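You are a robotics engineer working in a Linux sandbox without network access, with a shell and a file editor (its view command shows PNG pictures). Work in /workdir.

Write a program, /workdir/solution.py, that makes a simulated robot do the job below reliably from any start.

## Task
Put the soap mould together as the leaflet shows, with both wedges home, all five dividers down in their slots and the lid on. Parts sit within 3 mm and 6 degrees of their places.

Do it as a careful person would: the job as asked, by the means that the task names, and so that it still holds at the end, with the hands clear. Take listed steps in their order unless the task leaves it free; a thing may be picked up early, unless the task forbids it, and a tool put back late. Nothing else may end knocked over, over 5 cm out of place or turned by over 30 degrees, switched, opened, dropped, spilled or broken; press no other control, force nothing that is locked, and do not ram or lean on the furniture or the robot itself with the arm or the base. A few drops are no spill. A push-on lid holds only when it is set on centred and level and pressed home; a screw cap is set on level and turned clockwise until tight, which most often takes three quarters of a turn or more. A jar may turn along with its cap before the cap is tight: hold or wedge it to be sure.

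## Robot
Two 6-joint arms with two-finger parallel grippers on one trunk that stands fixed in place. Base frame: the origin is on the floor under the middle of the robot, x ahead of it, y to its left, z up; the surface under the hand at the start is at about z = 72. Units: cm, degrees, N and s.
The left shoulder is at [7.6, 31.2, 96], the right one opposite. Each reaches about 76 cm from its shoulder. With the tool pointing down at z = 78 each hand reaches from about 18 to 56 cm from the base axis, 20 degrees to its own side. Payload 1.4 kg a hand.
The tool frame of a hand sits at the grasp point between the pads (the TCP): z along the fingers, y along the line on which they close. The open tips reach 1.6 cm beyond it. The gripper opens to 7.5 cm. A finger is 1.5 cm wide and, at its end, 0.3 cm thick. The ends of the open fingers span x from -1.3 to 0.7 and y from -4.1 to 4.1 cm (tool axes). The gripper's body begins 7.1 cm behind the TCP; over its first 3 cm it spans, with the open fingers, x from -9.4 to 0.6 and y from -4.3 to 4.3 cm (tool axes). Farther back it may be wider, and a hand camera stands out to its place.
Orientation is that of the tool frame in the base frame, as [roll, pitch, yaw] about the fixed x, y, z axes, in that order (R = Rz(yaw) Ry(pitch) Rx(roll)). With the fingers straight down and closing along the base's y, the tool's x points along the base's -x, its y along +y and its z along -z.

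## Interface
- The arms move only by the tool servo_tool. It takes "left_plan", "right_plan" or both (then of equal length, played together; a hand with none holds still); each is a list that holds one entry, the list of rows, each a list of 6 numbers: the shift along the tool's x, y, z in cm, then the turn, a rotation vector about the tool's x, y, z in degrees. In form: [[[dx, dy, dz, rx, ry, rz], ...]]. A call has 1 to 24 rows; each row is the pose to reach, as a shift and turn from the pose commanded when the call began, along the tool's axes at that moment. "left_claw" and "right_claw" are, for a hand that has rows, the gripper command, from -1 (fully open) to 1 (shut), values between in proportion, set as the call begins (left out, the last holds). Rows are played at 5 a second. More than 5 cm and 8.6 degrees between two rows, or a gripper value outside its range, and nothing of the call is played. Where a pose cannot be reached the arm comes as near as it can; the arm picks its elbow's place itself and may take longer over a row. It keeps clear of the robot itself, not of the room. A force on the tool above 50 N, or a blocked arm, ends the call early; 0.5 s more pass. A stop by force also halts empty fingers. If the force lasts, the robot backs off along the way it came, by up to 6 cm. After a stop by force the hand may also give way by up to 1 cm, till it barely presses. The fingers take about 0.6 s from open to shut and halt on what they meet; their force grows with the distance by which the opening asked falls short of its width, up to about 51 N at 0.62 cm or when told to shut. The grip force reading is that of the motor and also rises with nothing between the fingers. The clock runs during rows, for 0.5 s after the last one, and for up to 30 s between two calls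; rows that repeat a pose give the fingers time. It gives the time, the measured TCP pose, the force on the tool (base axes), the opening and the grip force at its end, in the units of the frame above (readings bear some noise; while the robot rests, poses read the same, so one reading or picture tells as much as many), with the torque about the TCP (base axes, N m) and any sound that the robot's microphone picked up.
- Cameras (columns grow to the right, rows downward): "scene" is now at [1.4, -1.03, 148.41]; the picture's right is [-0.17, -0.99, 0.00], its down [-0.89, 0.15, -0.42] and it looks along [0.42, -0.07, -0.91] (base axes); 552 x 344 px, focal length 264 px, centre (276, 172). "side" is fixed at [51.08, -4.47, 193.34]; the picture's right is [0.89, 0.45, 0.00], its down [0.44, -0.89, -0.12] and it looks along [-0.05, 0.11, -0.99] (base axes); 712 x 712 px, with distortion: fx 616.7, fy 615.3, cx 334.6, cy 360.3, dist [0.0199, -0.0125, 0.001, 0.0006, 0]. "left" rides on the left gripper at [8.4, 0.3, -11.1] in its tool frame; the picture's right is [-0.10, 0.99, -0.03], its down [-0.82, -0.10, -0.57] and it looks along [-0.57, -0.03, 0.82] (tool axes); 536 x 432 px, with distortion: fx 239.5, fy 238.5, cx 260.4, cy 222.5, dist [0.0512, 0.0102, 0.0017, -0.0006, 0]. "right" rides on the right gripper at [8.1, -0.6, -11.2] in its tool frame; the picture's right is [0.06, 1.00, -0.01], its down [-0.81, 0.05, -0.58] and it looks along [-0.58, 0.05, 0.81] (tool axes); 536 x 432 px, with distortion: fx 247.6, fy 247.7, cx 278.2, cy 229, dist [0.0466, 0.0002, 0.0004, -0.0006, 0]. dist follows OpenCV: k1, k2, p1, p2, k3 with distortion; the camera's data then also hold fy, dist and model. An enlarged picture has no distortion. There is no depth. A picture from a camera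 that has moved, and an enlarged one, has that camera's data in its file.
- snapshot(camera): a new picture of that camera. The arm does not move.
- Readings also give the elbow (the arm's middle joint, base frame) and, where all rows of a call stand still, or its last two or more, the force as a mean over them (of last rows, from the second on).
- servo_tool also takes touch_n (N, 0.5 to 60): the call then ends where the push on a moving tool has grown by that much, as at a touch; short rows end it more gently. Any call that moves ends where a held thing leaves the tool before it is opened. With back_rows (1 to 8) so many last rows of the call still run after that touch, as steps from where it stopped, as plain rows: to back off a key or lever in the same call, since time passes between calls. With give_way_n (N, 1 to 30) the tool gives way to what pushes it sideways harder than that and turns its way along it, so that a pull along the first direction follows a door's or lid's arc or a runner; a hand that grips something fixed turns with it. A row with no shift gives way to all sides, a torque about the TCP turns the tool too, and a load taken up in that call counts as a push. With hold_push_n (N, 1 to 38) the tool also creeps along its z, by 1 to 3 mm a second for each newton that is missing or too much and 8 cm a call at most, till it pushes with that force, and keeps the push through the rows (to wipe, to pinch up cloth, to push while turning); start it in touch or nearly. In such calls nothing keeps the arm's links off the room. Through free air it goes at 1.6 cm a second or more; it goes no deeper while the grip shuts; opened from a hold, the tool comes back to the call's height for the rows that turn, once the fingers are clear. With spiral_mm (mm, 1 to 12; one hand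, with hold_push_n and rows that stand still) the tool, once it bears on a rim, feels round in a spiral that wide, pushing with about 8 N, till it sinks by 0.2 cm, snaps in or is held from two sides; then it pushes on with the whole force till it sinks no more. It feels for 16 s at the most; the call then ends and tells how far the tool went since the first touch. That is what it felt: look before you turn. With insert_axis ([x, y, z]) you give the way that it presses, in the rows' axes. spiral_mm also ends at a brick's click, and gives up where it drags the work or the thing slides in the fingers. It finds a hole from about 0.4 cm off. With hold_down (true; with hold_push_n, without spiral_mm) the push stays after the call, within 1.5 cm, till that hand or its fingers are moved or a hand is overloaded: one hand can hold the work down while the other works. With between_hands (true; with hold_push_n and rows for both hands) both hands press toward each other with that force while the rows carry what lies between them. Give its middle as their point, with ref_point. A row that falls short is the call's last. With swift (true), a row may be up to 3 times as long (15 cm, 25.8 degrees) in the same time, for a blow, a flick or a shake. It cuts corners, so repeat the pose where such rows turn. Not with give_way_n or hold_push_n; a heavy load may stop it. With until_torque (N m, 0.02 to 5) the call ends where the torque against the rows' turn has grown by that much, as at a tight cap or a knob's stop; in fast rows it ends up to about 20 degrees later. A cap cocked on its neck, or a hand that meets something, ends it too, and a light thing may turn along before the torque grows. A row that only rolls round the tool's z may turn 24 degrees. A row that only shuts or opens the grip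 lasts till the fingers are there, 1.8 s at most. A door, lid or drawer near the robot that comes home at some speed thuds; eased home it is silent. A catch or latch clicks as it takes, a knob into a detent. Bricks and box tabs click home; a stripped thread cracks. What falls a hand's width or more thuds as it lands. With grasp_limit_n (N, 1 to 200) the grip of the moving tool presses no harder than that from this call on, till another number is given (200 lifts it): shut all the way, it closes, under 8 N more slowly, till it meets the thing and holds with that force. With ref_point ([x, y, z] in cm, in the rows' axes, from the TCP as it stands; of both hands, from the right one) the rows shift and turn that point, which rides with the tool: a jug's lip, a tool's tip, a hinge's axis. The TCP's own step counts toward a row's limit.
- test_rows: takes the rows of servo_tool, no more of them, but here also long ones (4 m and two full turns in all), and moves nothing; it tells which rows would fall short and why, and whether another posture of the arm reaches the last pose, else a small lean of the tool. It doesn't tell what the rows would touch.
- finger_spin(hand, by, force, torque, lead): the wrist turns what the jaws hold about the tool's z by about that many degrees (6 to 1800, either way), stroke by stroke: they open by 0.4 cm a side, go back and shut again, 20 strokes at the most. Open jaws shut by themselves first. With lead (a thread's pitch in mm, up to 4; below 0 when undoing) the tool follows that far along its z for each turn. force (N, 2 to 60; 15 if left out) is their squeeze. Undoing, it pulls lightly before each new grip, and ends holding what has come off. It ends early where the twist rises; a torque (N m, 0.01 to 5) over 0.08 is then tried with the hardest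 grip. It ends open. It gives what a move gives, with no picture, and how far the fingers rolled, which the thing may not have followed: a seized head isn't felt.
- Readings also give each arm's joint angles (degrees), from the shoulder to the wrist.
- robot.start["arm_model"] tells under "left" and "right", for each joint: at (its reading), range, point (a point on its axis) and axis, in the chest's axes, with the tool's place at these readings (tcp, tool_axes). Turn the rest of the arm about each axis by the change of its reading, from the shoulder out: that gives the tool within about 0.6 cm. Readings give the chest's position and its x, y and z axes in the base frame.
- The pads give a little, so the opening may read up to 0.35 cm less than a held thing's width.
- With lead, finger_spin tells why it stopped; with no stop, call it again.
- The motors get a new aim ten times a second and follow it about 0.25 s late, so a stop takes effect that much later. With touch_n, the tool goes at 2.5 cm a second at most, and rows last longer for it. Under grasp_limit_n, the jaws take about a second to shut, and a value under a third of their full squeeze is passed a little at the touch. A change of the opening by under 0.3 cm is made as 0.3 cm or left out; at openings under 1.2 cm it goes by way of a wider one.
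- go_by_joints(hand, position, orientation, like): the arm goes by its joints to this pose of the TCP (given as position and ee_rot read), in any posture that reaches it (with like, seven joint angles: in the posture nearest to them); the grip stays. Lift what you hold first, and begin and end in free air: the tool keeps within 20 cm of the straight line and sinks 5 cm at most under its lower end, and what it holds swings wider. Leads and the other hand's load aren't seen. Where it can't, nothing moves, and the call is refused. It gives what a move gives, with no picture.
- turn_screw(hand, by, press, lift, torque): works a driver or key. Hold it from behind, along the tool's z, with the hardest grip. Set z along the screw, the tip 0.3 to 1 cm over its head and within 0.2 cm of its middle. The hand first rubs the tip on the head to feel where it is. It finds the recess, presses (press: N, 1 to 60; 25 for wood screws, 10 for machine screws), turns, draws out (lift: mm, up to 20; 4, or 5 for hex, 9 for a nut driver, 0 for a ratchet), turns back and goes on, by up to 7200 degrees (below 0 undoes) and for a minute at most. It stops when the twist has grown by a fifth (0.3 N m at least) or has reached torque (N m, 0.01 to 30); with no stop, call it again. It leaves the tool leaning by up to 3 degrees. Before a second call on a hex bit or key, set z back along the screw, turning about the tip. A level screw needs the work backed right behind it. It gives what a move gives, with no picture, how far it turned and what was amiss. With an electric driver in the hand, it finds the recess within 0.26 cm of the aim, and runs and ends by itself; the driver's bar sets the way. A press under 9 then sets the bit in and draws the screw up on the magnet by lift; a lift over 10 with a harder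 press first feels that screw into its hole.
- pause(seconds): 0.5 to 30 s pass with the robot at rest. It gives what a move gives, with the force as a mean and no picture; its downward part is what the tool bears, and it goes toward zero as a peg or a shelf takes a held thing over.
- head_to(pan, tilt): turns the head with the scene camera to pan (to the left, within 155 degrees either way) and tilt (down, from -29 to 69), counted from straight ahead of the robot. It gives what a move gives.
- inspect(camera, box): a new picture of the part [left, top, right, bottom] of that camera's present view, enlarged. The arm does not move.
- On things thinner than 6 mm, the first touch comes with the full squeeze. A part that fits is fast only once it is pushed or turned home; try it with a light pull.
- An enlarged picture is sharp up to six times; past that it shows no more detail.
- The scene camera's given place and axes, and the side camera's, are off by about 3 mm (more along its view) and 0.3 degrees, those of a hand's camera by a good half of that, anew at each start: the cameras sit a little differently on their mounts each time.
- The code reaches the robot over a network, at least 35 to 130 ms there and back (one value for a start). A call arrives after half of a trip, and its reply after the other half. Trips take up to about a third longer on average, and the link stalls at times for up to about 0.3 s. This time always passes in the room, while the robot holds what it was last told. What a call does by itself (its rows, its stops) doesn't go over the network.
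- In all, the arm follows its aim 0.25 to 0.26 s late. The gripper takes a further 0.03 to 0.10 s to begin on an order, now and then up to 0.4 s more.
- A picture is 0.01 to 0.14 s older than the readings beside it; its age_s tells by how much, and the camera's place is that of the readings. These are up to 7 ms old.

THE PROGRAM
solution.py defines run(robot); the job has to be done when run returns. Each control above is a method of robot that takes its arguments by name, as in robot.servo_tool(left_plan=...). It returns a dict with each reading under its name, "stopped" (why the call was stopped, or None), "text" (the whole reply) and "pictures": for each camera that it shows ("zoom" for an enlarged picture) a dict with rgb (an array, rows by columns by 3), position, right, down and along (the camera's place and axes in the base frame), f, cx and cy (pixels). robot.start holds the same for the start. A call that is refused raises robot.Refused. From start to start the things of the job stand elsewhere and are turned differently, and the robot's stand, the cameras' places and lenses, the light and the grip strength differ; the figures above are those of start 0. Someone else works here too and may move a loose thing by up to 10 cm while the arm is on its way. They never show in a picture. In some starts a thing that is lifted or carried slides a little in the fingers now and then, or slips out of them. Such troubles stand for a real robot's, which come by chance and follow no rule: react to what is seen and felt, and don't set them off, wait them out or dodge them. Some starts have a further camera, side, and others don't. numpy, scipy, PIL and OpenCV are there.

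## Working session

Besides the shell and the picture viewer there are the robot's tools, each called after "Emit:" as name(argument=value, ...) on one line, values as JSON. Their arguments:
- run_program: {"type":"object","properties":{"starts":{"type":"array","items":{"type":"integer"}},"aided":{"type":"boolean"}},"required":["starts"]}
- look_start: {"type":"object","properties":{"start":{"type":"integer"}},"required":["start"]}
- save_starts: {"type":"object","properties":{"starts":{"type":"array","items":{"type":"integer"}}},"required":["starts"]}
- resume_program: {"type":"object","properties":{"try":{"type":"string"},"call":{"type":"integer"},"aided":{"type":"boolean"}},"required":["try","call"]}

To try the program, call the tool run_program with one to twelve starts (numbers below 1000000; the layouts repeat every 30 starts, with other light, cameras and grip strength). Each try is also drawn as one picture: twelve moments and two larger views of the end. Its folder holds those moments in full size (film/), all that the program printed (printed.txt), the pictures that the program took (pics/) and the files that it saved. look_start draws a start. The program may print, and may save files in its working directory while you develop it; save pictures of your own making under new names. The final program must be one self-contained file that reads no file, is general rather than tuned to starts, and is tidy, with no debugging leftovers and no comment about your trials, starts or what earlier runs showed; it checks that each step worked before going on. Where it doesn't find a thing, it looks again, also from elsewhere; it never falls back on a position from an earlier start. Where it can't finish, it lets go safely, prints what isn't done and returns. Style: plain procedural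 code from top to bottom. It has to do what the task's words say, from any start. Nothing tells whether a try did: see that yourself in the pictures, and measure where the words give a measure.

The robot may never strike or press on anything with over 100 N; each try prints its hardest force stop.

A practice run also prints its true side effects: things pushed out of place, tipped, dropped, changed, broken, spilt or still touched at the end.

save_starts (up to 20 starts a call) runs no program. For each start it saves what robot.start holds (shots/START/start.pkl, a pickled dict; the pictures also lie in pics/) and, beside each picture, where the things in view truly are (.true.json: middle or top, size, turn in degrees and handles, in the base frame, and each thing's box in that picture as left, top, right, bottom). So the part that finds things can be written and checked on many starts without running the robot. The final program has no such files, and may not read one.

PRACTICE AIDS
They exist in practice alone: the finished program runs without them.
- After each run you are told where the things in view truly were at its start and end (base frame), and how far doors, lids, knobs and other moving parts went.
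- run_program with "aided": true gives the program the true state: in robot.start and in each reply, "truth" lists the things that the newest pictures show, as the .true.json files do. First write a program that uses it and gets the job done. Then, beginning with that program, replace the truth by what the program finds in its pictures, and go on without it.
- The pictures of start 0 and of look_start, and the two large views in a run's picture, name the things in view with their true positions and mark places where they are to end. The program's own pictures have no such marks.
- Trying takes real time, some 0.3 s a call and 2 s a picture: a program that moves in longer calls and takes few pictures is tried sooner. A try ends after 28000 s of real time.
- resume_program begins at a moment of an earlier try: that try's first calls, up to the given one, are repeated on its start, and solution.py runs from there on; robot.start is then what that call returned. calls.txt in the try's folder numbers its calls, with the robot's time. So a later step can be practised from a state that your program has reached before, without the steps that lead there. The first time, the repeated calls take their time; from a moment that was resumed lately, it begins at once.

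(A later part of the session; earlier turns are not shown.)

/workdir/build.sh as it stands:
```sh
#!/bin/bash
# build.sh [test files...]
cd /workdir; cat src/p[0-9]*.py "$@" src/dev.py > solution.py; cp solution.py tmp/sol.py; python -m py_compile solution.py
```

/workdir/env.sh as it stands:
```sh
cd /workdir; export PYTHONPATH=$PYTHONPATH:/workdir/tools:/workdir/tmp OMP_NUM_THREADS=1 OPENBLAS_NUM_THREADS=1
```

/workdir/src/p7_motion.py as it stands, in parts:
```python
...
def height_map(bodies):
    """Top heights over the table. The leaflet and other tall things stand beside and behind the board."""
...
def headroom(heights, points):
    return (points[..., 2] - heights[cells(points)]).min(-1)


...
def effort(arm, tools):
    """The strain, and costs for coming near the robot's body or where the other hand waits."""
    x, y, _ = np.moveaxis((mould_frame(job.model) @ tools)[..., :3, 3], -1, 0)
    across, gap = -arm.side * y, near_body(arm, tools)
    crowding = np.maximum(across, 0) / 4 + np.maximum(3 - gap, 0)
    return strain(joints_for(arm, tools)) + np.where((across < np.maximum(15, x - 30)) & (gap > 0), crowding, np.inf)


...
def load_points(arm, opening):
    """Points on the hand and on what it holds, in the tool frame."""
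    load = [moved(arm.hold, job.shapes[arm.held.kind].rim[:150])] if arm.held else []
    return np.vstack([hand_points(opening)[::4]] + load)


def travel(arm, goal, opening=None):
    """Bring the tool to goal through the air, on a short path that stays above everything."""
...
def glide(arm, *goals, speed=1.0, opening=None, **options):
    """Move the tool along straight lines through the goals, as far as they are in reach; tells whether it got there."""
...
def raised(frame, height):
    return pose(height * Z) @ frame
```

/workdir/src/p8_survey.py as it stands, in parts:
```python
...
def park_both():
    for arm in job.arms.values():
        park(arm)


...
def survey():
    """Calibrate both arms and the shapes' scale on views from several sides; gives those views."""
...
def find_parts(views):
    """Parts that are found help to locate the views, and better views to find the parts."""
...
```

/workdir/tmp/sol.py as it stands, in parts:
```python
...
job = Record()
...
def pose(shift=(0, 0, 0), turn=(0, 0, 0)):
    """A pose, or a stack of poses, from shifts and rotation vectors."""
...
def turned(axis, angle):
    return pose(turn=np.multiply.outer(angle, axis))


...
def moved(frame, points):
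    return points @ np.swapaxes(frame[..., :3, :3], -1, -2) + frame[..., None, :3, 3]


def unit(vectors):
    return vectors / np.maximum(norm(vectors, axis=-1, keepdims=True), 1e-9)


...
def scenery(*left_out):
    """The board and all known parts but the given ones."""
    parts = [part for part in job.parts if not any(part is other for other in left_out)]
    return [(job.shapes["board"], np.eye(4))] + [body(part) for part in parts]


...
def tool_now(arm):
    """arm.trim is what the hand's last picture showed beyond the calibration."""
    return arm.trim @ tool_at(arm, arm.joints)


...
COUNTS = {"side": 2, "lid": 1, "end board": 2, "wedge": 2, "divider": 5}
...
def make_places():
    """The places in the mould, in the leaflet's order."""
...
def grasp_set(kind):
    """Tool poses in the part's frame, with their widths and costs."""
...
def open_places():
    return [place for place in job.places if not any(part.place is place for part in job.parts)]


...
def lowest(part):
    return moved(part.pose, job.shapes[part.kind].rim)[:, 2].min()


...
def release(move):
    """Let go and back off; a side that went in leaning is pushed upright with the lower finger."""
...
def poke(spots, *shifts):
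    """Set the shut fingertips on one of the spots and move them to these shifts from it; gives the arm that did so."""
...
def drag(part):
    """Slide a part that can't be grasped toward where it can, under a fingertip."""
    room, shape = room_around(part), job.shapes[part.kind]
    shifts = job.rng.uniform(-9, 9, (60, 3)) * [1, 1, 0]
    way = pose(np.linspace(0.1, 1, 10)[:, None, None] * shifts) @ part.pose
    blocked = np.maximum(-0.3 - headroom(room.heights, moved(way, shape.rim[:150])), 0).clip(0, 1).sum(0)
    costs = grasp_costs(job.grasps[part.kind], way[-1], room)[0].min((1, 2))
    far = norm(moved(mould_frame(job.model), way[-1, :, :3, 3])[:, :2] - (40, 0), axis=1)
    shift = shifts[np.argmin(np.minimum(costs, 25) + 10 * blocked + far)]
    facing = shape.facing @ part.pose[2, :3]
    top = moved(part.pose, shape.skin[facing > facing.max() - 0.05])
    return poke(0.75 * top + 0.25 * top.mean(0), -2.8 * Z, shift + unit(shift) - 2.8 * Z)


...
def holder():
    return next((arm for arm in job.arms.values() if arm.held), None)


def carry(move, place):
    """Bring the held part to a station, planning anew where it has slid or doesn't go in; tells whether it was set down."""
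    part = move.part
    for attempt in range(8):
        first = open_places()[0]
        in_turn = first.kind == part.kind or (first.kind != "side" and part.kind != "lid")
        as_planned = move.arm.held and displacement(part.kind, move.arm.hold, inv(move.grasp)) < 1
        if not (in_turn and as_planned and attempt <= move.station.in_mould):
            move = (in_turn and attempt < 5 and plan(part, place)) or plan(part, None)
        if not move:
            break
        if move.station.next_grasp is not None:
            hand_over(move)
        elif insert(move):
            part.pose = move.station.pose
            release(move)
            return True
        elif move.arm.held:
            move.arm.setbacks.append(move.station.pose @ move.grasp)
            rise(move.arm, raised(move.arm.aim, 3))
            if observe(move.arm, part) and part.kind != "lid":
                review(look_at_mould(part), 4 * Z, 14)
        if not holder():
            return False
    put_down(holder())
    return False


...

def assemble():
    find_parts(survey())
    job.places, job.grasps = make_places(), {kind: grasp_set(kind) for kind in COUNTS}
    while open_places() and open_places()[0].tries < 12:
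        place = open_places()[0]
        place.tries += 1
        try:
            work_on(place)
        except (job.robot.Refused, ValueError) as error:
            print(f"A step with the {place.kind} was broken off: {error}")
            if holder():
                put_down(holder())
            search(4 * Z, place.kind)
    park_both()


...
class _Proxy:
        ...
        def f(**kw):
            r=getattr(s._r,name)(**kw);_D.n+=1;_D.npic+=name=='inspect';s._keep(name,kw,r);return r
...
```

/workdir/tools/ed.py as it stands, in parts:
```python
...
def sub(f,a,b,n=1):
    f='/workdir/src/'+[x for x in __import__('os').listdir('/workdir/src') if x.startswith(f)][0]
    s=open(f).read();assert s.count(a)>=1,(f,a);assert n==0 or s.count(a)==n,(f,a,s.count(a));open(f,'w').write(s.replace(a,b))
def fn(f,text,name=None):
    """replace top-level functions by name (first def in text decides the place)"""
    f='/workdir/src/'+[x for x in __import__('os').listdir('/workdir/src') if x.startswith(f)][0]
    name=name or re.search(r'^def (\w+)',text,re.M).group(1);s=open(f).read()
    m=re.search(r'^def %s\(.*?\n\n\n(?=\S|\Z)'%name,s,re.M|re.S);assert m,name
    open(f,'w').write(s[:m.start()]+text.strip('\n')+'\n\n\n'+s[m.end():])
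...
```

```bash
. /workdir/env.sh; cd /workdir; cat src/p5_vision.py src/p6_parts.py
```

```text
# ---------------------------------------------------------------- pictures and edges

def given_pose(picture):
    axes = np.column_stack([picture["right"], picture["down"], picture["along"]])
    return pose(picture["position"], Rotation.from_matrix(axes).as_rotvec(degrees=True))


def project(view, points):
    local = (points - view.pose[:3, 3]) @ view.pose[:3, :3]
    return local[..., :2] / np.maximum(local[..., 2:], 1e-3) * view.f + view.centre


def in_frame(view, pixels, border=4):
    return ((pixels > border) & (pixels < view.size - 1 - border)).all(-1)


def lookup(image, pixels):
    """Interpolated values at an (n, m, 2) array of pixels."""
    chunks = np.array_split(pixels.astype(np.float32), 1 + len(pixels) // 30000)
    return np.concatenate([cv2.remap(image, c, None, cv2.INTER_LINEAR, borderMode=cv2.BORDER_REPLICATE) for c in chunks])


def camera_now(camera):
    if camera == "scene":
        return job.head_trim @ camera_at(camera, job.head, job.model)
    arm = job.arms[camera]
    return arm.trim @ camera_at(camera, arm.joints, job.model)


def photograph(camera, target=None, radius=None):
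    """An undistorted view that is filled by a ball around target; None if that is out of sight."""
    lens = job.robot.start["pictures"][camera]
    size = np.array(lens["rgb"].shape[1::-1])
    view = Record(camera=camera, target=target, pose=camera_now(camera), size=size,
                  f=lens["f"], centre=np.array([lens["cx"], lens["cy"]]))
    middle = half = size / 2
    if target is not None:
        middle = project(view, target)
        if not in_frame(view, middle):
            return None
        depth = (target - view.pose[:3, 3]) @ view.pose[:3, 2]
        half = size / 2 * np.clip(2 * view.f * radius / depth / size[1], 1 / 6, 1)
        middle = np.clip(middle, half, size - half)
    picture = job.robot.inspect(camera=camera, box=[*map(float, middle - half), *map(float, middle + half)])["pictures"]["zoom"]
    view.f, view.centre = picture["f"], np.array([picture["cx"], picture["cy"]]) - 0.5
    view.size = np.array(picture["rgb"].shape[1::-1])
    view.image = np.log(cv2.GaussianBlur(picture["rgb"].astype(np.float32), (0, 0), 0.8) + 20)
    if camera == "scene":
        view.reading = job.head = given_pose(picture)
    else:
        arm = job.arms[camera]
        view.reading = arm.joints = inverse(arm, given_pose(picture) @ inv(arm.given_mount))
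    view.pose = camera_now(camera)
    view.robot = [(shape, inv(view.pose) @ frame) for shape, frame in robot_bodies()]
    view.tints = {}
    return view


def robot_bodies():
    bodies = []
    for arm in job.arms.values():
        bodies += hand_bodies(tool_now(arm), arm.opening)
        bodies += [(shape, inv(mould_frame(job.model)) @ frame) for shape, frame in zip(job.links, link_frames(arm, arm.joints))]
    return bodies


def in_sight(view, points, bodies):
    """Indices of the points that are in the picture and hidden neither by the bodies nor by the robot."""
    kept = np.flatnonzero(in_frame(view, project(view, points)))
    screens = [(shape, view.pose @ frame, 0.1, 1.5) for shape, frame in view.robot] + [(*b, -0.004, 0) for b in bodies]
    for shape, frame, margin, around_lens in screens:
        back = inv(frame)
        local, eye = moved(back, points[kept]), (back @ view.pose)[:3, 3]
        centres = np.array([piece.mean(0) for piece in shape.pieces])
        radii = np.array([norm(piece - piece.mean(0), axis=1).max() for piece in shape.pieces]) + 0.2
        along = unit(local - eye) @ (centres - eye).T
        at_eye = shape.planes @ np.append(eye, 1) - margin
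        ray, piece = np.nonzero((((centres - eye) ** 2).sum(1) - along ** 2 < radii ** 2) & (at_eye.max(1) > around_lens))
        planes = shape.planes[piece]
        start = np.einsum("nfk,nk->nf", planes[..., :3], local[ray]) + planes[..., 3] - margin
        slope = at_eye[piece] - start
        cut = -start / np.where(np.abs(slope) < 1e-9, 1e-9, slope)
        enter, leave = np.where(slope < 0, cut, 0).max(1, initial=0), np.where(slope >= 0, cut, 1).min(1, initial=1)
        kept = np.delete(kept, ray[enter < leave])
    return kept


def outline(view, bodies, others, most=900):
    """Points on the edges of the bodies that should show in the view, with the edges' directions."""
    points, runs = [], []
    for shape, frame in bodies:
        ray = unit((inv(frame) @ view.pose)[:3, 3] - shape.rim)
        sharp = (shape.flanks[:, 0] * shape.flanks[:, 1]).sum(1) < 0.85
        contour = (shape.flanks * ray[:, None]).sum(2).prod(1) < 0
        shown = (sharp | contour) & (np.abs((unit(shape.runs) * ray).sum(1)) < 0.97)
        points.append(moved(frame, shape.rim[shown]))
        runs.append(unit(shape.runs[shown]) @ frame[:3, :3].T)
    points, runs = np.vstack(points), np.vstack(runs)
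    kept = job.rng.permutation(in_sight(view, points, bodies + others))
    # Points that crowd together in the picture count once.
    kept = kept[job.rng.permutation(np.unique(project(view, points[kept]) // 4 @ (1, 1000), return_index=True)[1])[:most]]
    return points[kept], runs[kept]


def cross_sections(view, points, runs, centre, spread, fuzz):
    """Edge strength along a line across each edge point, and how a step of the pose shifts the point on it."""
    pixels = project(view, points)
    along = unit(project(view, points + 0.01 * runs) - pixels)
    across = along[:, ::-1] * [-1, 1]
    nudges = [X, Y, Z] + [np.cross(np.radians(axis), points - centre) for axis in (X, Y, Z)] + [points * Z]
    slope = np.stack([((project(view, points + 1e-3 * n) - pixels) * across).sum(1) * 1e3 for n in nudges], 1) * spread
    reach = int(np.clip(3 * np.percentile(norm(slope, axis=1), 70), 6, 48))
    line = pixels[:, None] + np.arange(-reach - 1, reach + 2)[:, None] * across[:, None]
    logs = sum(lookup(view.image, line + k * along[:, None]) for k in (-2.25, -0.75, 0.75, 2.25)) / 4
    depth = (points - view.pose[:3, 3]) @ view.pose[:3, 2]
    return Record(slope=slope, reach=reach, noise=np.hypot(fuzz, 0.015 * view.f / depth),
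                  contrast=norm(logs[:, 2:] - logs[:, :-2], axis=2),
                  step=norm(np.exp(logs[:, 2:]) - np.exp(logs[:, :-2]), axis=2))


def coarse_step(sections):
    """A cross-entropy search for the step, in units of the spread, that puts most points on edges."""
    mean, root = np.zeros(7), 1.3 * np.eye(7)
    for fineness in (9, 12, 16, 22, 30, 45):
        trials = mean + job.rng.normal(size=(1200, 7)) @ root.T
        score, count = 0, 0
        for s in sections:
            strength, width = np.minimum(s.contrast[:400] / 0.25, 1), max(s.reach / fineness, 0.6)
            ridges = ndimage.gaussian_filter1d(strength, width) - 0.8 * ndimage.gaussian_filter1d(strength, 3 * width)
            ridges[:, [0, -1]] = 0
            index = np.clip(trials @ s.slope[:400].T + s.reach + 0.5, 0, 2 * s.reach).astype(int)
            score = score + ridges[np.arange(len(ridges)), index].sum(1)
            count += len(ridges)
        best = trials[np.argsort(0.001 * (trials ** 2).sum(1) - score / count)[:40]]
        mean, root = best.mean(0), np.linalg.cholesky(1.2 * np.cov(best.T))
    return best[:8].mean(0)


def fine_step(sections, offset):
    """Least squares on the nearest edges. Gives the step and, for each view, which points found an edge."""
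    step = np.zeros(7)
    for window in (3.5, 3, 2.5, 2, 2):
        matrix, vector, found = np.eye(7), -offset - step, []
        for s in sections:
            before, at, after = s.step[:, :-2], s.step[:, 1:-1], s.step[:, 2:]
            peak = (at >= before) & (at > after)
            place = np.arange(1 - s.reach, s.reach) + peak * (before - after) / np.minimum(2 * (before - 2 * at + after), -1e-6)
            miss = (place - (s.slope @ step)[:, None]) / s.noise[:, None]
            trust = peak * np.clip((s.contrast[:, 1:-1] - 0.03) / 0.17, 0, 1) * np.exp(-0.5 * (miss / window) ** 2)
            miss, trust = miss[np.arange(len(miss)), trust.argmax(1)], trust.max(1)
            slope = s.slope / s.noise[:, None]
            matrix += 0.3 * (slope.T * trust) @ slope
            vector += 0.3 * (slope.T * trust) @ miss
            found.append((trust > 0.1) & (np.abs(miss) < 1.7))
        step += np.linalg.solve(matrix, vector)
    return step, found, np.sqrt(np.diag(inv(matrix)))


def align(views, bodies, others, centre, shift, turn, taller=1e-6, fuzz=0.5):
    """The motion that lays the bodies' edges on the edges in the views.

    shift, turn and taller tell how far off the bodies may be, fuzz by how many pixels an edge is unsure.
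    share is the part of the edge points that then lie on an edge, doubt what remains open about shift and turn.
    """
    spread = np.concatenate([shift * np.ones(3), turn * np.ones(3), [taller]])
    total = np.zeros(7)
    seen = []
    for width in (1, 0.3, 0, 0):
        motion = twist(total * spread, centre)
        if width:
            placed = [(shape, motion @ frame) for shape, frame in bodies]
            seen = [(view, *outline(view, placed, others), motion) for view in views]
        sections = [cross_sections(view, moved(motion @ inv(then), points) * (1 + total[6] * spread[6] * Z), runs,
                                   centre, spread * (width or 1e-3), fuzz)
                    for view, points, runs, then in seen if len(points) > 5]
        if not sections:
            return Record(motion=np.eye(4), share=0.0, shares=[], count=0, taller=0.0, doubt=spread[:6])
        if width:
            total += width * coarse_step(sections)
        else:
            for s in sections:
                s.slope *= 1e3
            step, found, doubt = fine_step(sections, total)
            total += step
    return Record(motion=twist(total * spread, centre), share=np.concatenate(found).mean(), shares=[f.mean() for f in found],
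                  count=sum(map(len, found)), taller=total[6] * spread[6], doubt=(doubt * spread)[:6])


def locate(view, target, shift, turn, left_out=None, jump_cost=0):
    """Correct the view's pose on the scenery; tells whether that worked."""
    loose = [body(left_out)] if left_out else []
    expected, best = view.pose, None
    for attempt in range(12 if shift > 1 else 3):
        view.pose = twist(min(attempt, 1) * np.repeat([shift, turn], 3) * job.rng.normal(size=6), target) @ expected
        fit = align([view], scenery(left_out), loose, target, shift, turn)
        fit.pose = inv(fit.motion) @ view.pose
        jump = norm(moved(fit.pose @ inv(expected), target) - target)
        fit.trust = fit.share - 12 / (1 + fit.count) - jump_cost * jump
        if best is None or fit.trust > best.trust:
            best = fit
        if best.trust > 0.62:
            break
    view.share, view.count, view.doubt = best.share, best.count, best.doubt
    view.pose = best.pose if best.trust > 0.4 else expected
    return best.trust > 0.4


def follow_board(motion):
    """The board can slide on the table; motion is how the resting head seems to have moved."""
    step = difference(motion, np.eye(4)) * [1, 1, 0, 0, 0, 1]
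    if norm(step[:2]) > 0.25 or abs(step[5]) > 0.5:
        for fix in job.fixes:
            fix.pose = twist(step, 0 * Z) @ fix.pose
        calibrate()
        for arm in job.arms.values():
            arm.trim = np.eye(4)


def learn_from(view, target):
    """Calibrate with a located view, and keep what calibration doesn't explain as the camera's trim."""
    depth = norm(target - view.pose[:3, 3])
    repeats = [fix for fix in job.fixes if fix.camera == view.camera and np.abs(fix.reading - view.reading).max() < 3]
    if repeats and view.camera == "scene" and view.share > 0.6:
        follow_board(view.pose @ inv(repeats[0].pose))
    if not repeats and view.doubt[3:].max() < 0.2:
        job.fixes.append(Record(camera=view.camera, reading=view.reading, pose=view.pose, depth=depth))
        calibrate()
    trim = view.pose @ inv(camera_at(view.camera, view.reading, job.model))
    if view.camera == "scene":
        job.head_trim = trim
    else:
        job.arms[view.camera].trim = trim


# ---------------------------------------------------------------- finding parts

COUNTS = {"side": 2, "lid": 1, "end board": 2, "wedge": 2, "divider": 5}
# The middle and the radius of the area of the board that is searched first.
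STORES = {"side": (-26.6, 1.4, 5), "lid": (27, 6, 13), "end board": (-29, -12, 8), "wedge": (-10, -11, 20), "divider": (25, -13, 15)}
# Log odds of pale wood, dark, brown wood, white and red, from log R/G, log G/B and log G against the board's.
COLOUR_SLOPES = np.array([(0, 0, 0), (50, -68, -3), (83, -4, 9), (0, -49, 0.5), (115, -35, 10)])
COLOUR_LEVELS = np.array([0, -7.5, -5, -4, -11])
BROWN, WHITE, RED = 2, 3, 4
LEAST_QUALITY = {"side": 0.48, "lid": 0.55, "end board": 0.52, "divider": 0.55, "wedge": 0.58}
# The thin white top of a divider looks wider than it is.
FUZZ = {"divider": 0.85}
COLOURS = {"side": BROWN, "lid": BROWN, "end board": BROWN, "divider": WHITE, "wedge": RED}


def usual_colour(view, name, points, otherwise):
    """The median colour at the points, from this view or from the camera's last one that showed them."""
    points = points[in_sight(view, points, scenery())]
    if len(points) > 30:
        job.colours[view.camera, name] = np.median(lookup(view.image, project(view, points)[:, None]), axis=(0, 1))
    return job.colours.get((view.camera, name), otherwise)


def tint(view, kind):
    """For each pixel, how likely it has the colour of this kind of part. Red is what is clearly redder than the wooden parts."""
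    if COLOURS[kind] not in view.tints:
        skin = job.shapes["board"].skin
        skin = skin[(np.abs(skin[:, 2]) < 0.01) & ((skin[:, 0] < 14) | (skin[:, 1] < -10))]
        board = usual_colour(view, "board", skin, np.median(view.image[::8, ::8], axis=(0, 1)))
        slopes = COLOUR_SLOPES @ [(1, -1, 0), (0, 1, -1), (0, 1, 0)]
        levels = COLOUR_LEVELS - slopes @ board
        wooden = [moved(part.pose, job.shapes[part.kind].skin[:100]) for part in job.parts if COLOURS[part.kind] == BROWN]
        wood = usual_colour(view, "wood", np.reshape(wooden, (-1, 3)), board)
        levels[RED] -= np.clip((slopes[RED] - slopes[BROWN]) @ (wood - board), -3, 7)
        odds = np.tensordot(np.float32(slopes), view.image, (1, 2)) + np.float32(levels)[:, None, None]
        odds = np.exp(odds - odds.max(0))
        view.tints = {COLOURS[kind]: odds[COLOURS[kind]] / odds.sum(0)}
    return view.tints[COLOURS[kind]]


def rests(kind):
    """The poses in which a part can lie on a level top, with its origin above the top's."""
    corners = np.vstack(job.shapes[kind].pieces)
    turns = {"lid": [(0, 0, 0)],
             "side": [(0, 0, 0), (90, 0, 0), (-90, 0, 0)],
             "wedge": [(0, 0, 0), (0, 90, 0), (0, -90, 0), (-90, 0, 0), (57, 0, 0), (180, 0, 0)]}
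    frames = pose(turn=turns.get(kind, [(0, 0, 0), (90, 0, 0)]))
    frames[:, 2, 3] = -moved(frames, corners)[..., 2].min(1)
    return frames


def nearness(view, bodies):
    """For each pixel, one over the depth at which it meets the bodies."""
    result = np.zeros(view.size[::-1], np.float32)
    for shape, frame in bodies:
        for corners, planes in zip(shape.pieces, shape.planes @ inv(frame) @ view.pose):
            corners, planes = moved(frame, corners), np.unique(planes, axis=0)
            pixels = np.clip(project(view, corners), 0, view.size).astype(int)
            (left, top), (right, bottom) = pixels.min(0), pixels.max(0)
            if planes[:, 3].max() > 1.5 and left < right and top < bottom:
                a, b, c = np.float32(-planes[:, :3] / planes[:, 3:]).T[..., None, None]
                y, x = np.ogrid[top:bottom, left:right]
                near = a * np.float32((x - view.centre[0]) / view.f) + (b * np.float32((y - view.centre[1]) / view.f) + c)
                front, back = near[planes[:, 3] > 0].min(0), near[planes[:, 3] < 0].max(0)
                result[top:bottom, left:right] = np.maximum(result[top:bottom, left:right], front * (front > back))
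    return result


def clues(view, kind, *left_out):
    """What known things don't explain: the part's colour, and the distance to edges of each of twelve directions."""
    known = scenery(*left_out)
    hand = cv2.dilate(nearness(view, [(shape, view.pose @ frame) for shape, frame in view.robot]), np.ones((9, 9)))
    shapes = [id(job.shapes[other]) for other in COLOURS if COLOURS[other] == COLOURS[kind]]
    alike = nearness(view, [(shape, frame) for shape, frame in known if id(shape) in shapes])
    near = np.maximum(nearness(view, known), hand)
    dx, dy = cv2.Sobel(view.image, -1, 1, 0), cv2.Sobel(view.image, -1, 0, 1)
    edges = cv2.Canny((500 * dx).astype(np.int16), (500 * dy).astype(np.int16), 90, 180, L2gradient=True)
    points, runs = outline(view, known, [], None)
    dashes = project(view, np.stack([points - 0.3 * runs, points + 0.3 * runs], 1))
    cv2.polylines(edges, np.rint(dashes).astype(np.int32), False, 0, 2)
    angle = np.degrees(np.arctan2(-2 * (dx * dy).sum(2), (dy * dy - dx * dx).sum(2))) / 2
    distance = []
    for middle in np.arange(7.5, 180, 15):
        far = np.ones_like(edges)
        far[edges > 0] = np.abs((angle[edges > 0] - middle + 90) % 180 - 90) > 16
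        distance.append(cv2.distanceTransform(far, cv2.DIST_L2, 3).clip(0, 250).astype(np.uint8))
    return Record(view=view, colour=np.minimum(tint(view, kind), np.where(alike > 0.99 * near, np.float32(0.3), 1)), near=near,
                  distance=np.array(distance), scale=view.f / norm(view.target - view.pose[:3, 3]))


def rough_match(clue, shape, frames, blur):
    """For each pose, sums and counts of: colour on the faces, a fall of colour across the contour, edges on edges."""
    view, n = clue.view, 72
    lens = np.array([(view.f, 0, view.centre[0], 0), (0, view.f, view.centre[1], 0), (0, 0, 1, 0)]) @ inv(view.pose)
    matrix = (lens @ frames).astype(np.float32).transpose(1, 0, 2)
    x, y, depth = matrix[..., :3] @ np.float32(np.vstack([shape.rim[:n], shape.skin[:24]])).T + matrix[..., 3:]
    x, y = x / np.maximum(depth, 1), y / np.maximum(depth, 1)
    near, colour, fall_x, fall_y = cv2.remap(clue.maps, x, y, cv2.INTER_NEAREST, borderValue=9).transpose(2, 0, 1)
    clear = (near * (depth - 0.4) < 1) & (depth > 1)
    x, y, flanks = x[:, :n], y[:, :n], shape.flanks[:n].transpose(1, 0, 2)
    dx, dy, dz = matrix[..., :3] @ np.float32(np.cross(*flanks)).T
    angle = np.arctan2(dy - y * dz, dx - x * dz)
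    eye = np.einsum("nij,ni->nj", frames[:, :3, :3], view.pose[:3, 3] - frames[:, :3, 3])
    a, b = (np.float32(eye @ flank.T > (flank * shape.rim[:n]).sum(1)) for flank in flanks)
    contour = (a - b) * clear[:, :n]
    edge = np.abs(contour) + a * b * clear[:, :n] * (flanks.prod(0).sum(1) < 0.85)
    distance = clue.distance[(angle * (12 / np.pi) + 12).astype(int) % 12,
                             y.clip(0, view.size[1] - 1).astype(int), x.clip(0, view.size[0] - 1).astype(int)]
    terms = (colour[:, n:] * clear[:, n:], contour * (fall_y[:, :n] * np.cos(angle) - fall_x[:, :n] * np.sin(angle)),
             edge * np.maximum(1 - distance / np.float32(1.5 + 1.5 * blur * clue.scale), 0), clear[:, n:], np.abs(contour), edge)
    return np.array([term.sum(1) for term in terms])


def likely_poses(kind, evidence, centre, radius, upright):
    """Random poses, mostly of rest, that lie where all views show the part's colour."""
    count, rng, lying, shape = 80000, job.rng, rests(kind), job.shapes[kind]
    reach = radius + norm(shape.rim, axis=1).max()
    low, high = np.maximum((-52, -32, -1), centre - reach), np.minimum((52, 26, 11), centre + reach)
    spots = low + 0.5 * np.moveaxis(np.indices(np.maximum(2 * (high - low), 1).astype(int)), 0, -1)
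    votes, seen = 0, 0
    for clue in evidence:
        flat = spots.reshape(len(spots), -1, 3)
        maps = np.dstack([clue.near, cv2.dilate(clue.colour, np.ones((5, 5)))])
        near, colour = cv2.remap(maps, np.float32(project(clue.view, flat)), None, cv2.INTER_NEAREST, borderValue=9).transpose(2, 0, 1)
        clear = np.abs(near * ((flat - clue.view.pose[:3, 3]) @ clue.view.pose[:3, 2] - 0.4)) < 1
        votes, seen = votes + colour * clear, seen + clear
    volume = ((votes + 0.1) / (seen + 0.5)).reshape(spots.shape[:3]) * (height_map([])[cells(spots)] < 0)
    weight = (volume ** 3 * (norm((spots - centre)[..., :2], axis=-1) < radius)).ravel() + 1e-9
    middles = spots.reshape(-1, 3)[rng.choice(len(weight), count, p=weight / weight.sum())] + rng.normal(0, 0.3, (count, 3))
    frames = turned(Z, rng.uniform(0, 360, count)) @ lying[rng.integers(0, 1 if upright else len(lying), count)]
    frames[:, :2, 3] = middles[:, :2]
    if not upright:
        frames[1::3, 2, 3] = middles[1::3, 2]
        frames[::3] = pose(middles[::3], Rotation.random(len(middles[::3]), rng).as_rotvec(degrees=True))
    probes = (frames[:, :3] @ np.append(0.95 * point, 1) for point in shape.skin[:20])
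    inner = sum(ndimage.map_coordinates(volume, 2 * (probe - low).T, order=0) for probe in probes)
    return frames[np.argsort(-inner - rng.uniform(0, 0.4 * inner.max(), count))[:8000]]


def in_plane(steps, normal):
    """What remains of the steps for a thing that can only slide and turn in a plane."""
    along = np.outer(normal, normal)
    return np.concatenate([steps[..., :3] - steps[..., :3] @ along, steps[..., 3:] @ along], -1)


def rough_search(shape, evidence, frames, confined, normal=Z):
    """A few distinct poses that fit the views, bred from the given ones; they may be confined to their plane."""
    radius = norm(shape.rim, axis=1).mean()
    for blur, keep, rounds in ((0.5, 120, 5), (0.25, 40, 6), (0.1, 10, 7)):
        showing = [in_frame(clue.view, project(clue.view, frames[:, :3, 3])).mean() for clue in evidence]
        active = [clue for clue, share in zip(evidence, showing) if share >= 0.1 * max(showing)]
        for clue in active:
            soft = cv2.GaussianBlur(clue.colour, (0, 0), blur * clue.scale) * np.float32(-2.5 * blur * clue.scale)
            clue.maps = np.dstack([clue.near, clue.colour, *np.gradient(soft)[::-1]])
        trials = frames[:, None]
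        for done in range(rounds + 1):
            sums = sum(rough_match(clue, shape, trials.reshape(-1, 4, 4), blur) for clue in active)
            score = ([0.5, 1, 1] @ (sums[:3] / (sums[3:] + 15))).reshape(trials.shape[:2])
            frames = trials[np.arange(len(trials)), score.argmax(1)][np.argsort(-score.max(1))]
            if not done:
                frames = distinct(frames, shape, keep, 2 * blur)
            steps = job.rng.normal(size=(len(frames), 8 + 400 // keep, 6)) * np.repeat([blur, np.degrees(blur / radius)], 3)
            flat = np.s_[:, ::1 if confined else 2]
            steps[flat] = in_plane(steps[flat], normal)
            steps[:, 0] = 0
            trials = twist(steps, frames[:, None, :3, 3]) @ frames[:, None]
    return distinct(frames, shape, 3, 0.5)


def distinct(frames, shape, count, apart):
    """The first so many poses that differ from each other."""
    marks = moved(frames[:20 * count], shape.rim[:8])
    kept, free = [], np.ones(len(marks), bool)
    while free.any() and len(kept) < count:
        kept.append(free.argmax())
        free &= norm(marks - marks[kept[-1]], axis=-1).max(1) > apart
    return frames[kept]


def overlap(part, others, depth=0.12):
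    """The share of the part that lies inside other bodies."""
    shape = job.shapes[part.kind]
    points = moved(part.pose, shape.skin[:150] - depth * shape.facing[:150])
    return np.any([inside(other.planes, moved(inv(frame), points)) for other, frame in others], 0).mean()


def refit(part, views, shift, turn, start=None):
    """The part as the views show it, starting from its pose or from start, with a quality from about 0 to 1."""
    others = scenery(part)
    part = Record(kind=part.kind, pose=part.pose if start is None else start)
    views = [view for view in views if in_frame(view, project(view, moved(part.pose, job.shapes[part.kind].rim[:20]))).any()]
    fit = align(views, [body(part)], others, part.pose[:3, 3], shift, turn, fuzz=FUZZ.get(part.kind, 0.5))
    fit.kind, fit.pose = part.kind, fit.motion @ part.pose
    skin = moved(fit.pose, job.shapes[part.kind].skin[:120])
    colours = [np.zeros(1)]
    for view in views:
        shown = in_sight(view, skin, others + [body(fit)])
        colours.append(lookup(tint(view, part.kind), project(view, skin)[:, None])[shown, 0])
    fit.colour = np.concatenate(colours).mean()
    fit.quality = fit.share * min(1, 0.3 + fit.colour * 1.4) - overlap(fit, others) - (skin[:, 2] < -1.4).mean()
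    return fit


def is_borne(part):
    """Whether the part rests on something, and not where the leaflet and other things stand."""
    rim = moved(part.pose, job.shapes[part.kind].rim)
    below = height_map(scenery())[cells(rim)]
    near = below < TALL_THINGS
    return near.mean() > 0.7 and (on_base(part) or (rim[:, 2] - below)[near].min() < 1.5)


def on_base(part):
    return (np.abs(moved(part.pose, job.shapes[part.kind].rim)[:, :2]) < (12, 9)).all(1).any()


def hunt(kind, views, centre, radius, guesses=()):
    """Look for one more part of this kind within radius of centre; adds it to job.parts."""
    around = centre + grid(span(radius / 2), span(radius / 2), [0])
    evidence = [clues(view, kind) for view in views if in_frame(view, project(view, around)).any()]
    if not evidence:
        return None
    fits = [refit(Record(kind=kind, pose=frame), views, 0.1, 1) for frame in guesses]
    for upright in (True, False):
        frames = likely_poses(kind, evidence, centre, radius, upright)
        frames = rough_search(job.shapes[kind], evidence, frames, upright and kind != "lid")
        fits += [refit(Record(kind=kind, pose=frame), views, 0.15, 2) for frame in frames]
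        best = max(fits, key=lambda fit: fit.quality)
        for angle in {"side": [180], "wedge": [90, 180, 270]}.get(kind, []):
            fits.append(refit(Record(kind=kind, pose=best.pose @ turned(Z, angle)), views, 0.15, 2))
        best = max(fits, key=lambda fit: fit.quality)
        if best.quality > LEAST_QUALITY[kind] + 0.17:
            break
    if best.quality < LEAST_QUALITY[kind] + 0.04 + 8 / (1 + best.count) or not is_borne(best):
        return None
    job.parts.append(Record(kind=kind, pose=best.pose, quality=best.quality, place=None, misses=0, touched=False))
    return job.parts[-1]
```

```bash
. /workdir/env.sh; cd /workdir; cat src/p3_kinematics.py src/p4_calibration.py; cat tools/ed.py; cat tools/sm.py; cat env.sh; nproc; free -m
```

```text
# ---------------------------------------------------------------- arm kinematics

UPPER_ARM, FOREARM, WRIST = 26.4, 25.23, 7.4
TOOL_FROM_WRIST = np.array([4.4, 0, 16.63])
# Azimuth, shoulder, bend of the elbow, and the wrist's pitch, yaw and roll.
JOINT_LOW = np.array([-70, -60, 12, -88, -88, -118])
JOINT_HIGH = np.array([70, 116, 150, 88, 88, 118])


def link_frames(arm, joints):
    """Upper arm, forearm, wrist and tool in the robot's frame."""
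    q = np.moveaxis(joints, -1, 0)
    upper = pose(arm.shoulder) @ turned(Z, q[0]) @ pose(2 * X) @ turned(Y, q[1])
    fore = upper @ pose(UPPER_ARM * Z) @ turned(Y, q[2])
    wrist = fore @ pose(FOREARM * Z) @ turned(Y, q[3] + 13.76)
    tool = wrist @ pose(WRIST * Z) @ turned(X, -q[4]) @ turned(Z, q[5]) @ pose(TOOL_FROM_WRIST)
    return upper, fore, wrist, tool


def forward(arm, joints):
    return link_frames(arm, joints)[-1]


def inverse(arm, tool):
    """Joint angles for tool poses in the robot's frame; out of reach the elbow's bend is 0."""
    z = tool[..., :3, 2]
    wrist = tool[..., :3, 3] - tool[..., :3, :3] @ TOOL_FROM_WRIST - arm.shoulder
    ahead = unit(wrist * [1, 1, 0])
    across = np.cross(Z, ahead)
    yaw = (z * across).sum(-1)
    link = unit(z - yaw[..., None] * across)
    end = wrist - WRIST * link
    out, up = (end * ahead).sum(-1) - 2, end[..., 2]
    cosine = (out ** 2 + up ** 2 - UPPER_ARM ** 2 - FOREARM ** 2) / (2 * UPPER_ARM * FOREARM)
    bend = np.arccos(np.clip(cosine, -1, 1))
    shoulder = np.arctan2(out, up) - np.arctan2(FOREARM * np.sin(bend), UPPER_ARM + FOREARM * np.cos(bend))
    pitch = np.arctan2(-link[..., 2], (link * ahead).sum(-1)) + np.radians(90 - 13.76) - shoulder - bend
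    unrolled = np.cross(across, link)
    x = tool[..., :3, 0]
    roll = np.arctan2((np.cross(unrolled, x) * z).sum(-1), (unrolled * x).sum(-1))
    azimuth = np.arctan2(wrist[..., 1], wrist[..., 0])
    return np.degrees(np.stack([azimuth, shoulder, bend, pitch, np.arcsin(np.clip(yaw, -1, 1)), roll], -1))


# ---------------------------------------------------------------- calibration
# job.model holds: the mould frame's place and yaw in the robot's frame, an error of the shapes'
# scale, the scene camera's error, and for each arm its joint offsets, joint gains and camera error.

ARM_SPREAD = [3.0] * 6 + [0.018] * 6 + [0.08] * 3 + [0.17] * 3
MODEL_SPREAD = np.array([1e3] * 4 + [0.03] + [0.3, 0.3, 0.6, 0.3, 0.3, 0.3] + 2 * ARM_SPREAD)
USUAL_JOINTS = np.array([0, 40, 65, 40, 0, 0])


def mould_frame(model):
    return pose(model[..., :3], model[..., 3:4] * Z)


def joint_errors(arm, joints, model):
    terms = model[..., arm.terms]
    return terms[..., :6] + terms[..., 6:12] * (joints - USUAL_JOINTS)


def tool_at(arm, joints, model=None):
    """Where the tool truly is when the joints read like this."""
    model = job.model if model is None else model
    return inv(mould_frame(model)) @ forward(arm, joints + joint_errors(arm, joints, model))


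def joints_for(arm, tool):
    """What the joints read when the tool truly is here."""
    true = inverse(arm, mould_frame(job.model) @ tool)
    return true - joint_errors(arm, true, job.model)


def camera_at(camera, reading, model):
    if camera == "scene":
        return inv(mould_frame(model)) @ reading @ pose(model[..., 5:8], model[..., 8:11])
    arm = job.arms[camera]
    error = model[..., arm.terms][..., 12:]
    return tool_at(arm, reading, model) @ arm.mount @ pose(error[..., :3], error[..., 3:])


def calibrate():
    """Fit job.model to all camera poses that were measured on the board."""
    for _ in range(3):
        models = job.model + np.vstack([0 * job.model, 1e-4 * np.eye(len(job.model))])[:, None]
        errors = []
        for fix in job.fixes:
            measured = pose(fix.pose[:3, 3] * models[..., 4:5]) @ fix.pose
            ahead = pose(fix.depth * Z)
            error = difference(camera_at(fix.camera, fix.reading, models) @ ahead, measured @ ahead)[:, 0]
            error /= [0.06 + 0.003 * fix.depth] * 3 + [0.25] * 3
            errors.append(error / (1 + (error[0] ** 2).sum() / 25) ** 0.25)
        errors = np.hstack(errors + [models[:, 0] / MODEL_SPREAD])
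        job.model = job.model - np.linalg.lstsq((errors[1:] - errors[0]).T / 1e-4, errors[0], rcond=None)[0]


def rescale(views, taller):
    """Give the shapes the scale that calibration found, and stretch them upward."""
    factor = 1 + job.model[4]
    job.model[4] = 0
    scale = factor * np.array([1, 1, 1 + taller])
    job.scale = job.scale * scale
    for shape in job.shapes.values():
        stretch(shape, scale)
    for item in job.fixes + job.parts + views:
        item.pose = pose(item.pose[:3, 3] * (factor - 1)) @ item.pose


def tool_now(arm):
    """arm.trim is what the hand's last picture showed beyond the calibration."""
    return arm.trim @ tool_at(arm, arm.joints)


import re
def sub(f,a,b,n=1):
    f='/workdir/src/'+[x for x in __import__('os').listdir('/workdir/src') if x.startswith(f)][0]
    s=open(f).read();assert s.count(a)>=1,(f,a);assert n==0 or s.count(a)==n,(f,a,s.count(a));open(f,'w').write(s.replace(a,b))
def fn(f,text,name=None):
    """replace top-level functions by name (first def in text decides the place)"""
    f='/workdir/src/'+[x for x in __import__('os').listdir('/workdir/src') if x.startswith(f)][0]
    name=name or re.search(r'^def (\w+)',text,re.M).group(1);s=open(f).read()
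    m=re.search(r'^def %s\(.*?\n\n\n(?=\S|\Z)'%name,s,re.M|re.S);assert m,name
    open(f,'w').write(s[:m.start()]+text.strip('\n')+'\n\n\n'+s[m.end():])
def rm(f,name):
    f='/workdir/src/'+[x for x in __import__('os').listdir('/workdir/src') if x.startswith(f)][0]
    s=open(f).read();m=re.search(r'^def %s\(.*?\n\n\n(?=\S|\Z)'%name,s,re.M|re.S);assert m,name
    open(f,'w').write(s[:m.start()]+s[m.end():])
"""one line a run"""
import sys,re
for d in sys.argv[1:]:
    o=[]
    for l in open(d+'/dbg.txt'):
        w=l.split('] ',1)[-1].split()
        if not w: continue
        if w[0]=='PICK': m=re.search(r'lean (\S+) (\S+)',l);o.append(' '+w[1][0]+('L' if 'left' in w else 'R')+('(%d,%d)'%(abs(float(m[1])),abs(float(m[2]))) if float(m[1]) or float(m[2]) else ''))
        elif w[0]=='picked' and w[1]=='False': o.append('!pick')
        elif w[0]=='sink': o.append('x' if w[1]=='False' else '~'*(int(w[2])-1))
        elif w[0]=='line_up' and w[1]=='False': o.append('!line')
        elif w[0]=='FILLED': o.append('.')
        elif w[0] in('UNSEATED','SEARCH','STOPPED','TEXT','Traceback','ASIDE','HANDOVER','PUSH'): o.append('<%s@%s>'%(w[0] if w[0]!='TEXT' else [k for k in('thud','click','crack','short') if k in l][0],l[1:].split()[0]))
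    print(d.split('/')[-1],''.join(o),re.search(r'\[.*?\]',l)[0])
cd /workdir; export PYTHONPATH=$PYTHONPATH:/workdir/tools:/workdir/tmp OMP_NUM_THREADS=1 OPENBLAS_NUM_THREADS=1
1
               total        used        free      shared  buff/cache   available
Mem:            3983         378        3595          13         257        3605
Swap:              0           0           0
```

```bash
. /workdir/env.sh; cd /workdir; cp -r src bak/src_020b; python - <<'E'
from ed import *
fn('p9c','''
def put_down():
    """Lower what is held, however it sits in the hand, onto a free spot of the board and let go."""
    arm, count = holder(), 1500
    if arm is None:
        return
    part = arm.held
    spots = job.rng.uniform((-33, -17, 0), (33, 5, 0), (count, 3))
    tools = pose(spots) @ turned(Z, job.rng.normal(0, 60, count)) @ pose(-np.append(part.pose[:2, 3], lowest(part))) @ tool_now(arm)
    heights = height_map(scenery(part))
    piled = np.maximum(-headroom(ndimage.maximum_filter(heights, 15), moved(tools, load_points(arm, arm.opening + 1))), 0)
    tools = raised(tools, piled[:, None])
    costs = effort(arm, tools) + effort(arm, raised(tools, 4)) + 10 * piled + norm(spots + 15 * Y, axis=1) / 10
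    if costs.min() < np.inf:
        travel(arm, raised(tools[costs.argmin()], 4))
    gap = headroom(heights, moved(tool_now(arm), load_points(arm, arm.opening)))
    glide(arm, raised(arm.aim, -max(gap, 0) - 0.3), speed=0.7)
    release(Record(arm=arm, part=part, width=arm.opening, put_lean=0))
''')
sub('p9c','''    put_down(holder())
    return False
''','''    put_down()
    return False
''')
fn('p9c','''
def guarded(step, *arguments):
    """Run a step; tells whether it came to its end, with no call refused and no fit that can't be solved."""
    try:
        step(*arguments)
    except (job.robot.Refused, ValueError) as error:
        print(f"A step was broken off: {error}")
        return False
    return True


def assemble():
    find_parts(survey())
    job.places, job.grasps = make_places(), {kind: grasp_set(kind) for kind in COUNTS}
    while open_places() and open_places()[0].tries < 12:
        place = open_places()[0]
        place.tries += 1
        if not guarded(work_on, place):
            guarded(put_down)
            guarded(search, 4 * Z, place.kind)
    park_both()
''','assemble')
sub('p9c','''    assemble()
    if open''','''    job.places = make_places()
    guarded(assemble)
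    if open''')
sub('p9b','''    return poke(0.75 * top + 0.25 * top.mean(0), -2.8 * Z, shift + unit(shift) - 2.8 * Z)
''','''    arm = poke(0.75 * top + 0.25 * top.mean(0), -2.8 * Z, shift + unit(shift) - 2.8 * Z)
    part.pose = pose(shift) @ part.pose
    return arm
''')
sub('p5','share=0.0, shares=[], ','share=0.0, ')
sub('p5','''share=np.concatenate(found).mean(), shares=[f.mean() for f in found],
                  count=sum(map(len, found)), ''','''share=np.concatenate(found).mean(), count=sum(map(len, found)),
                  ''')
E
grep -n shares src/*.py tools/*.py | head; ./build.sh
```

```text
(no output)
```

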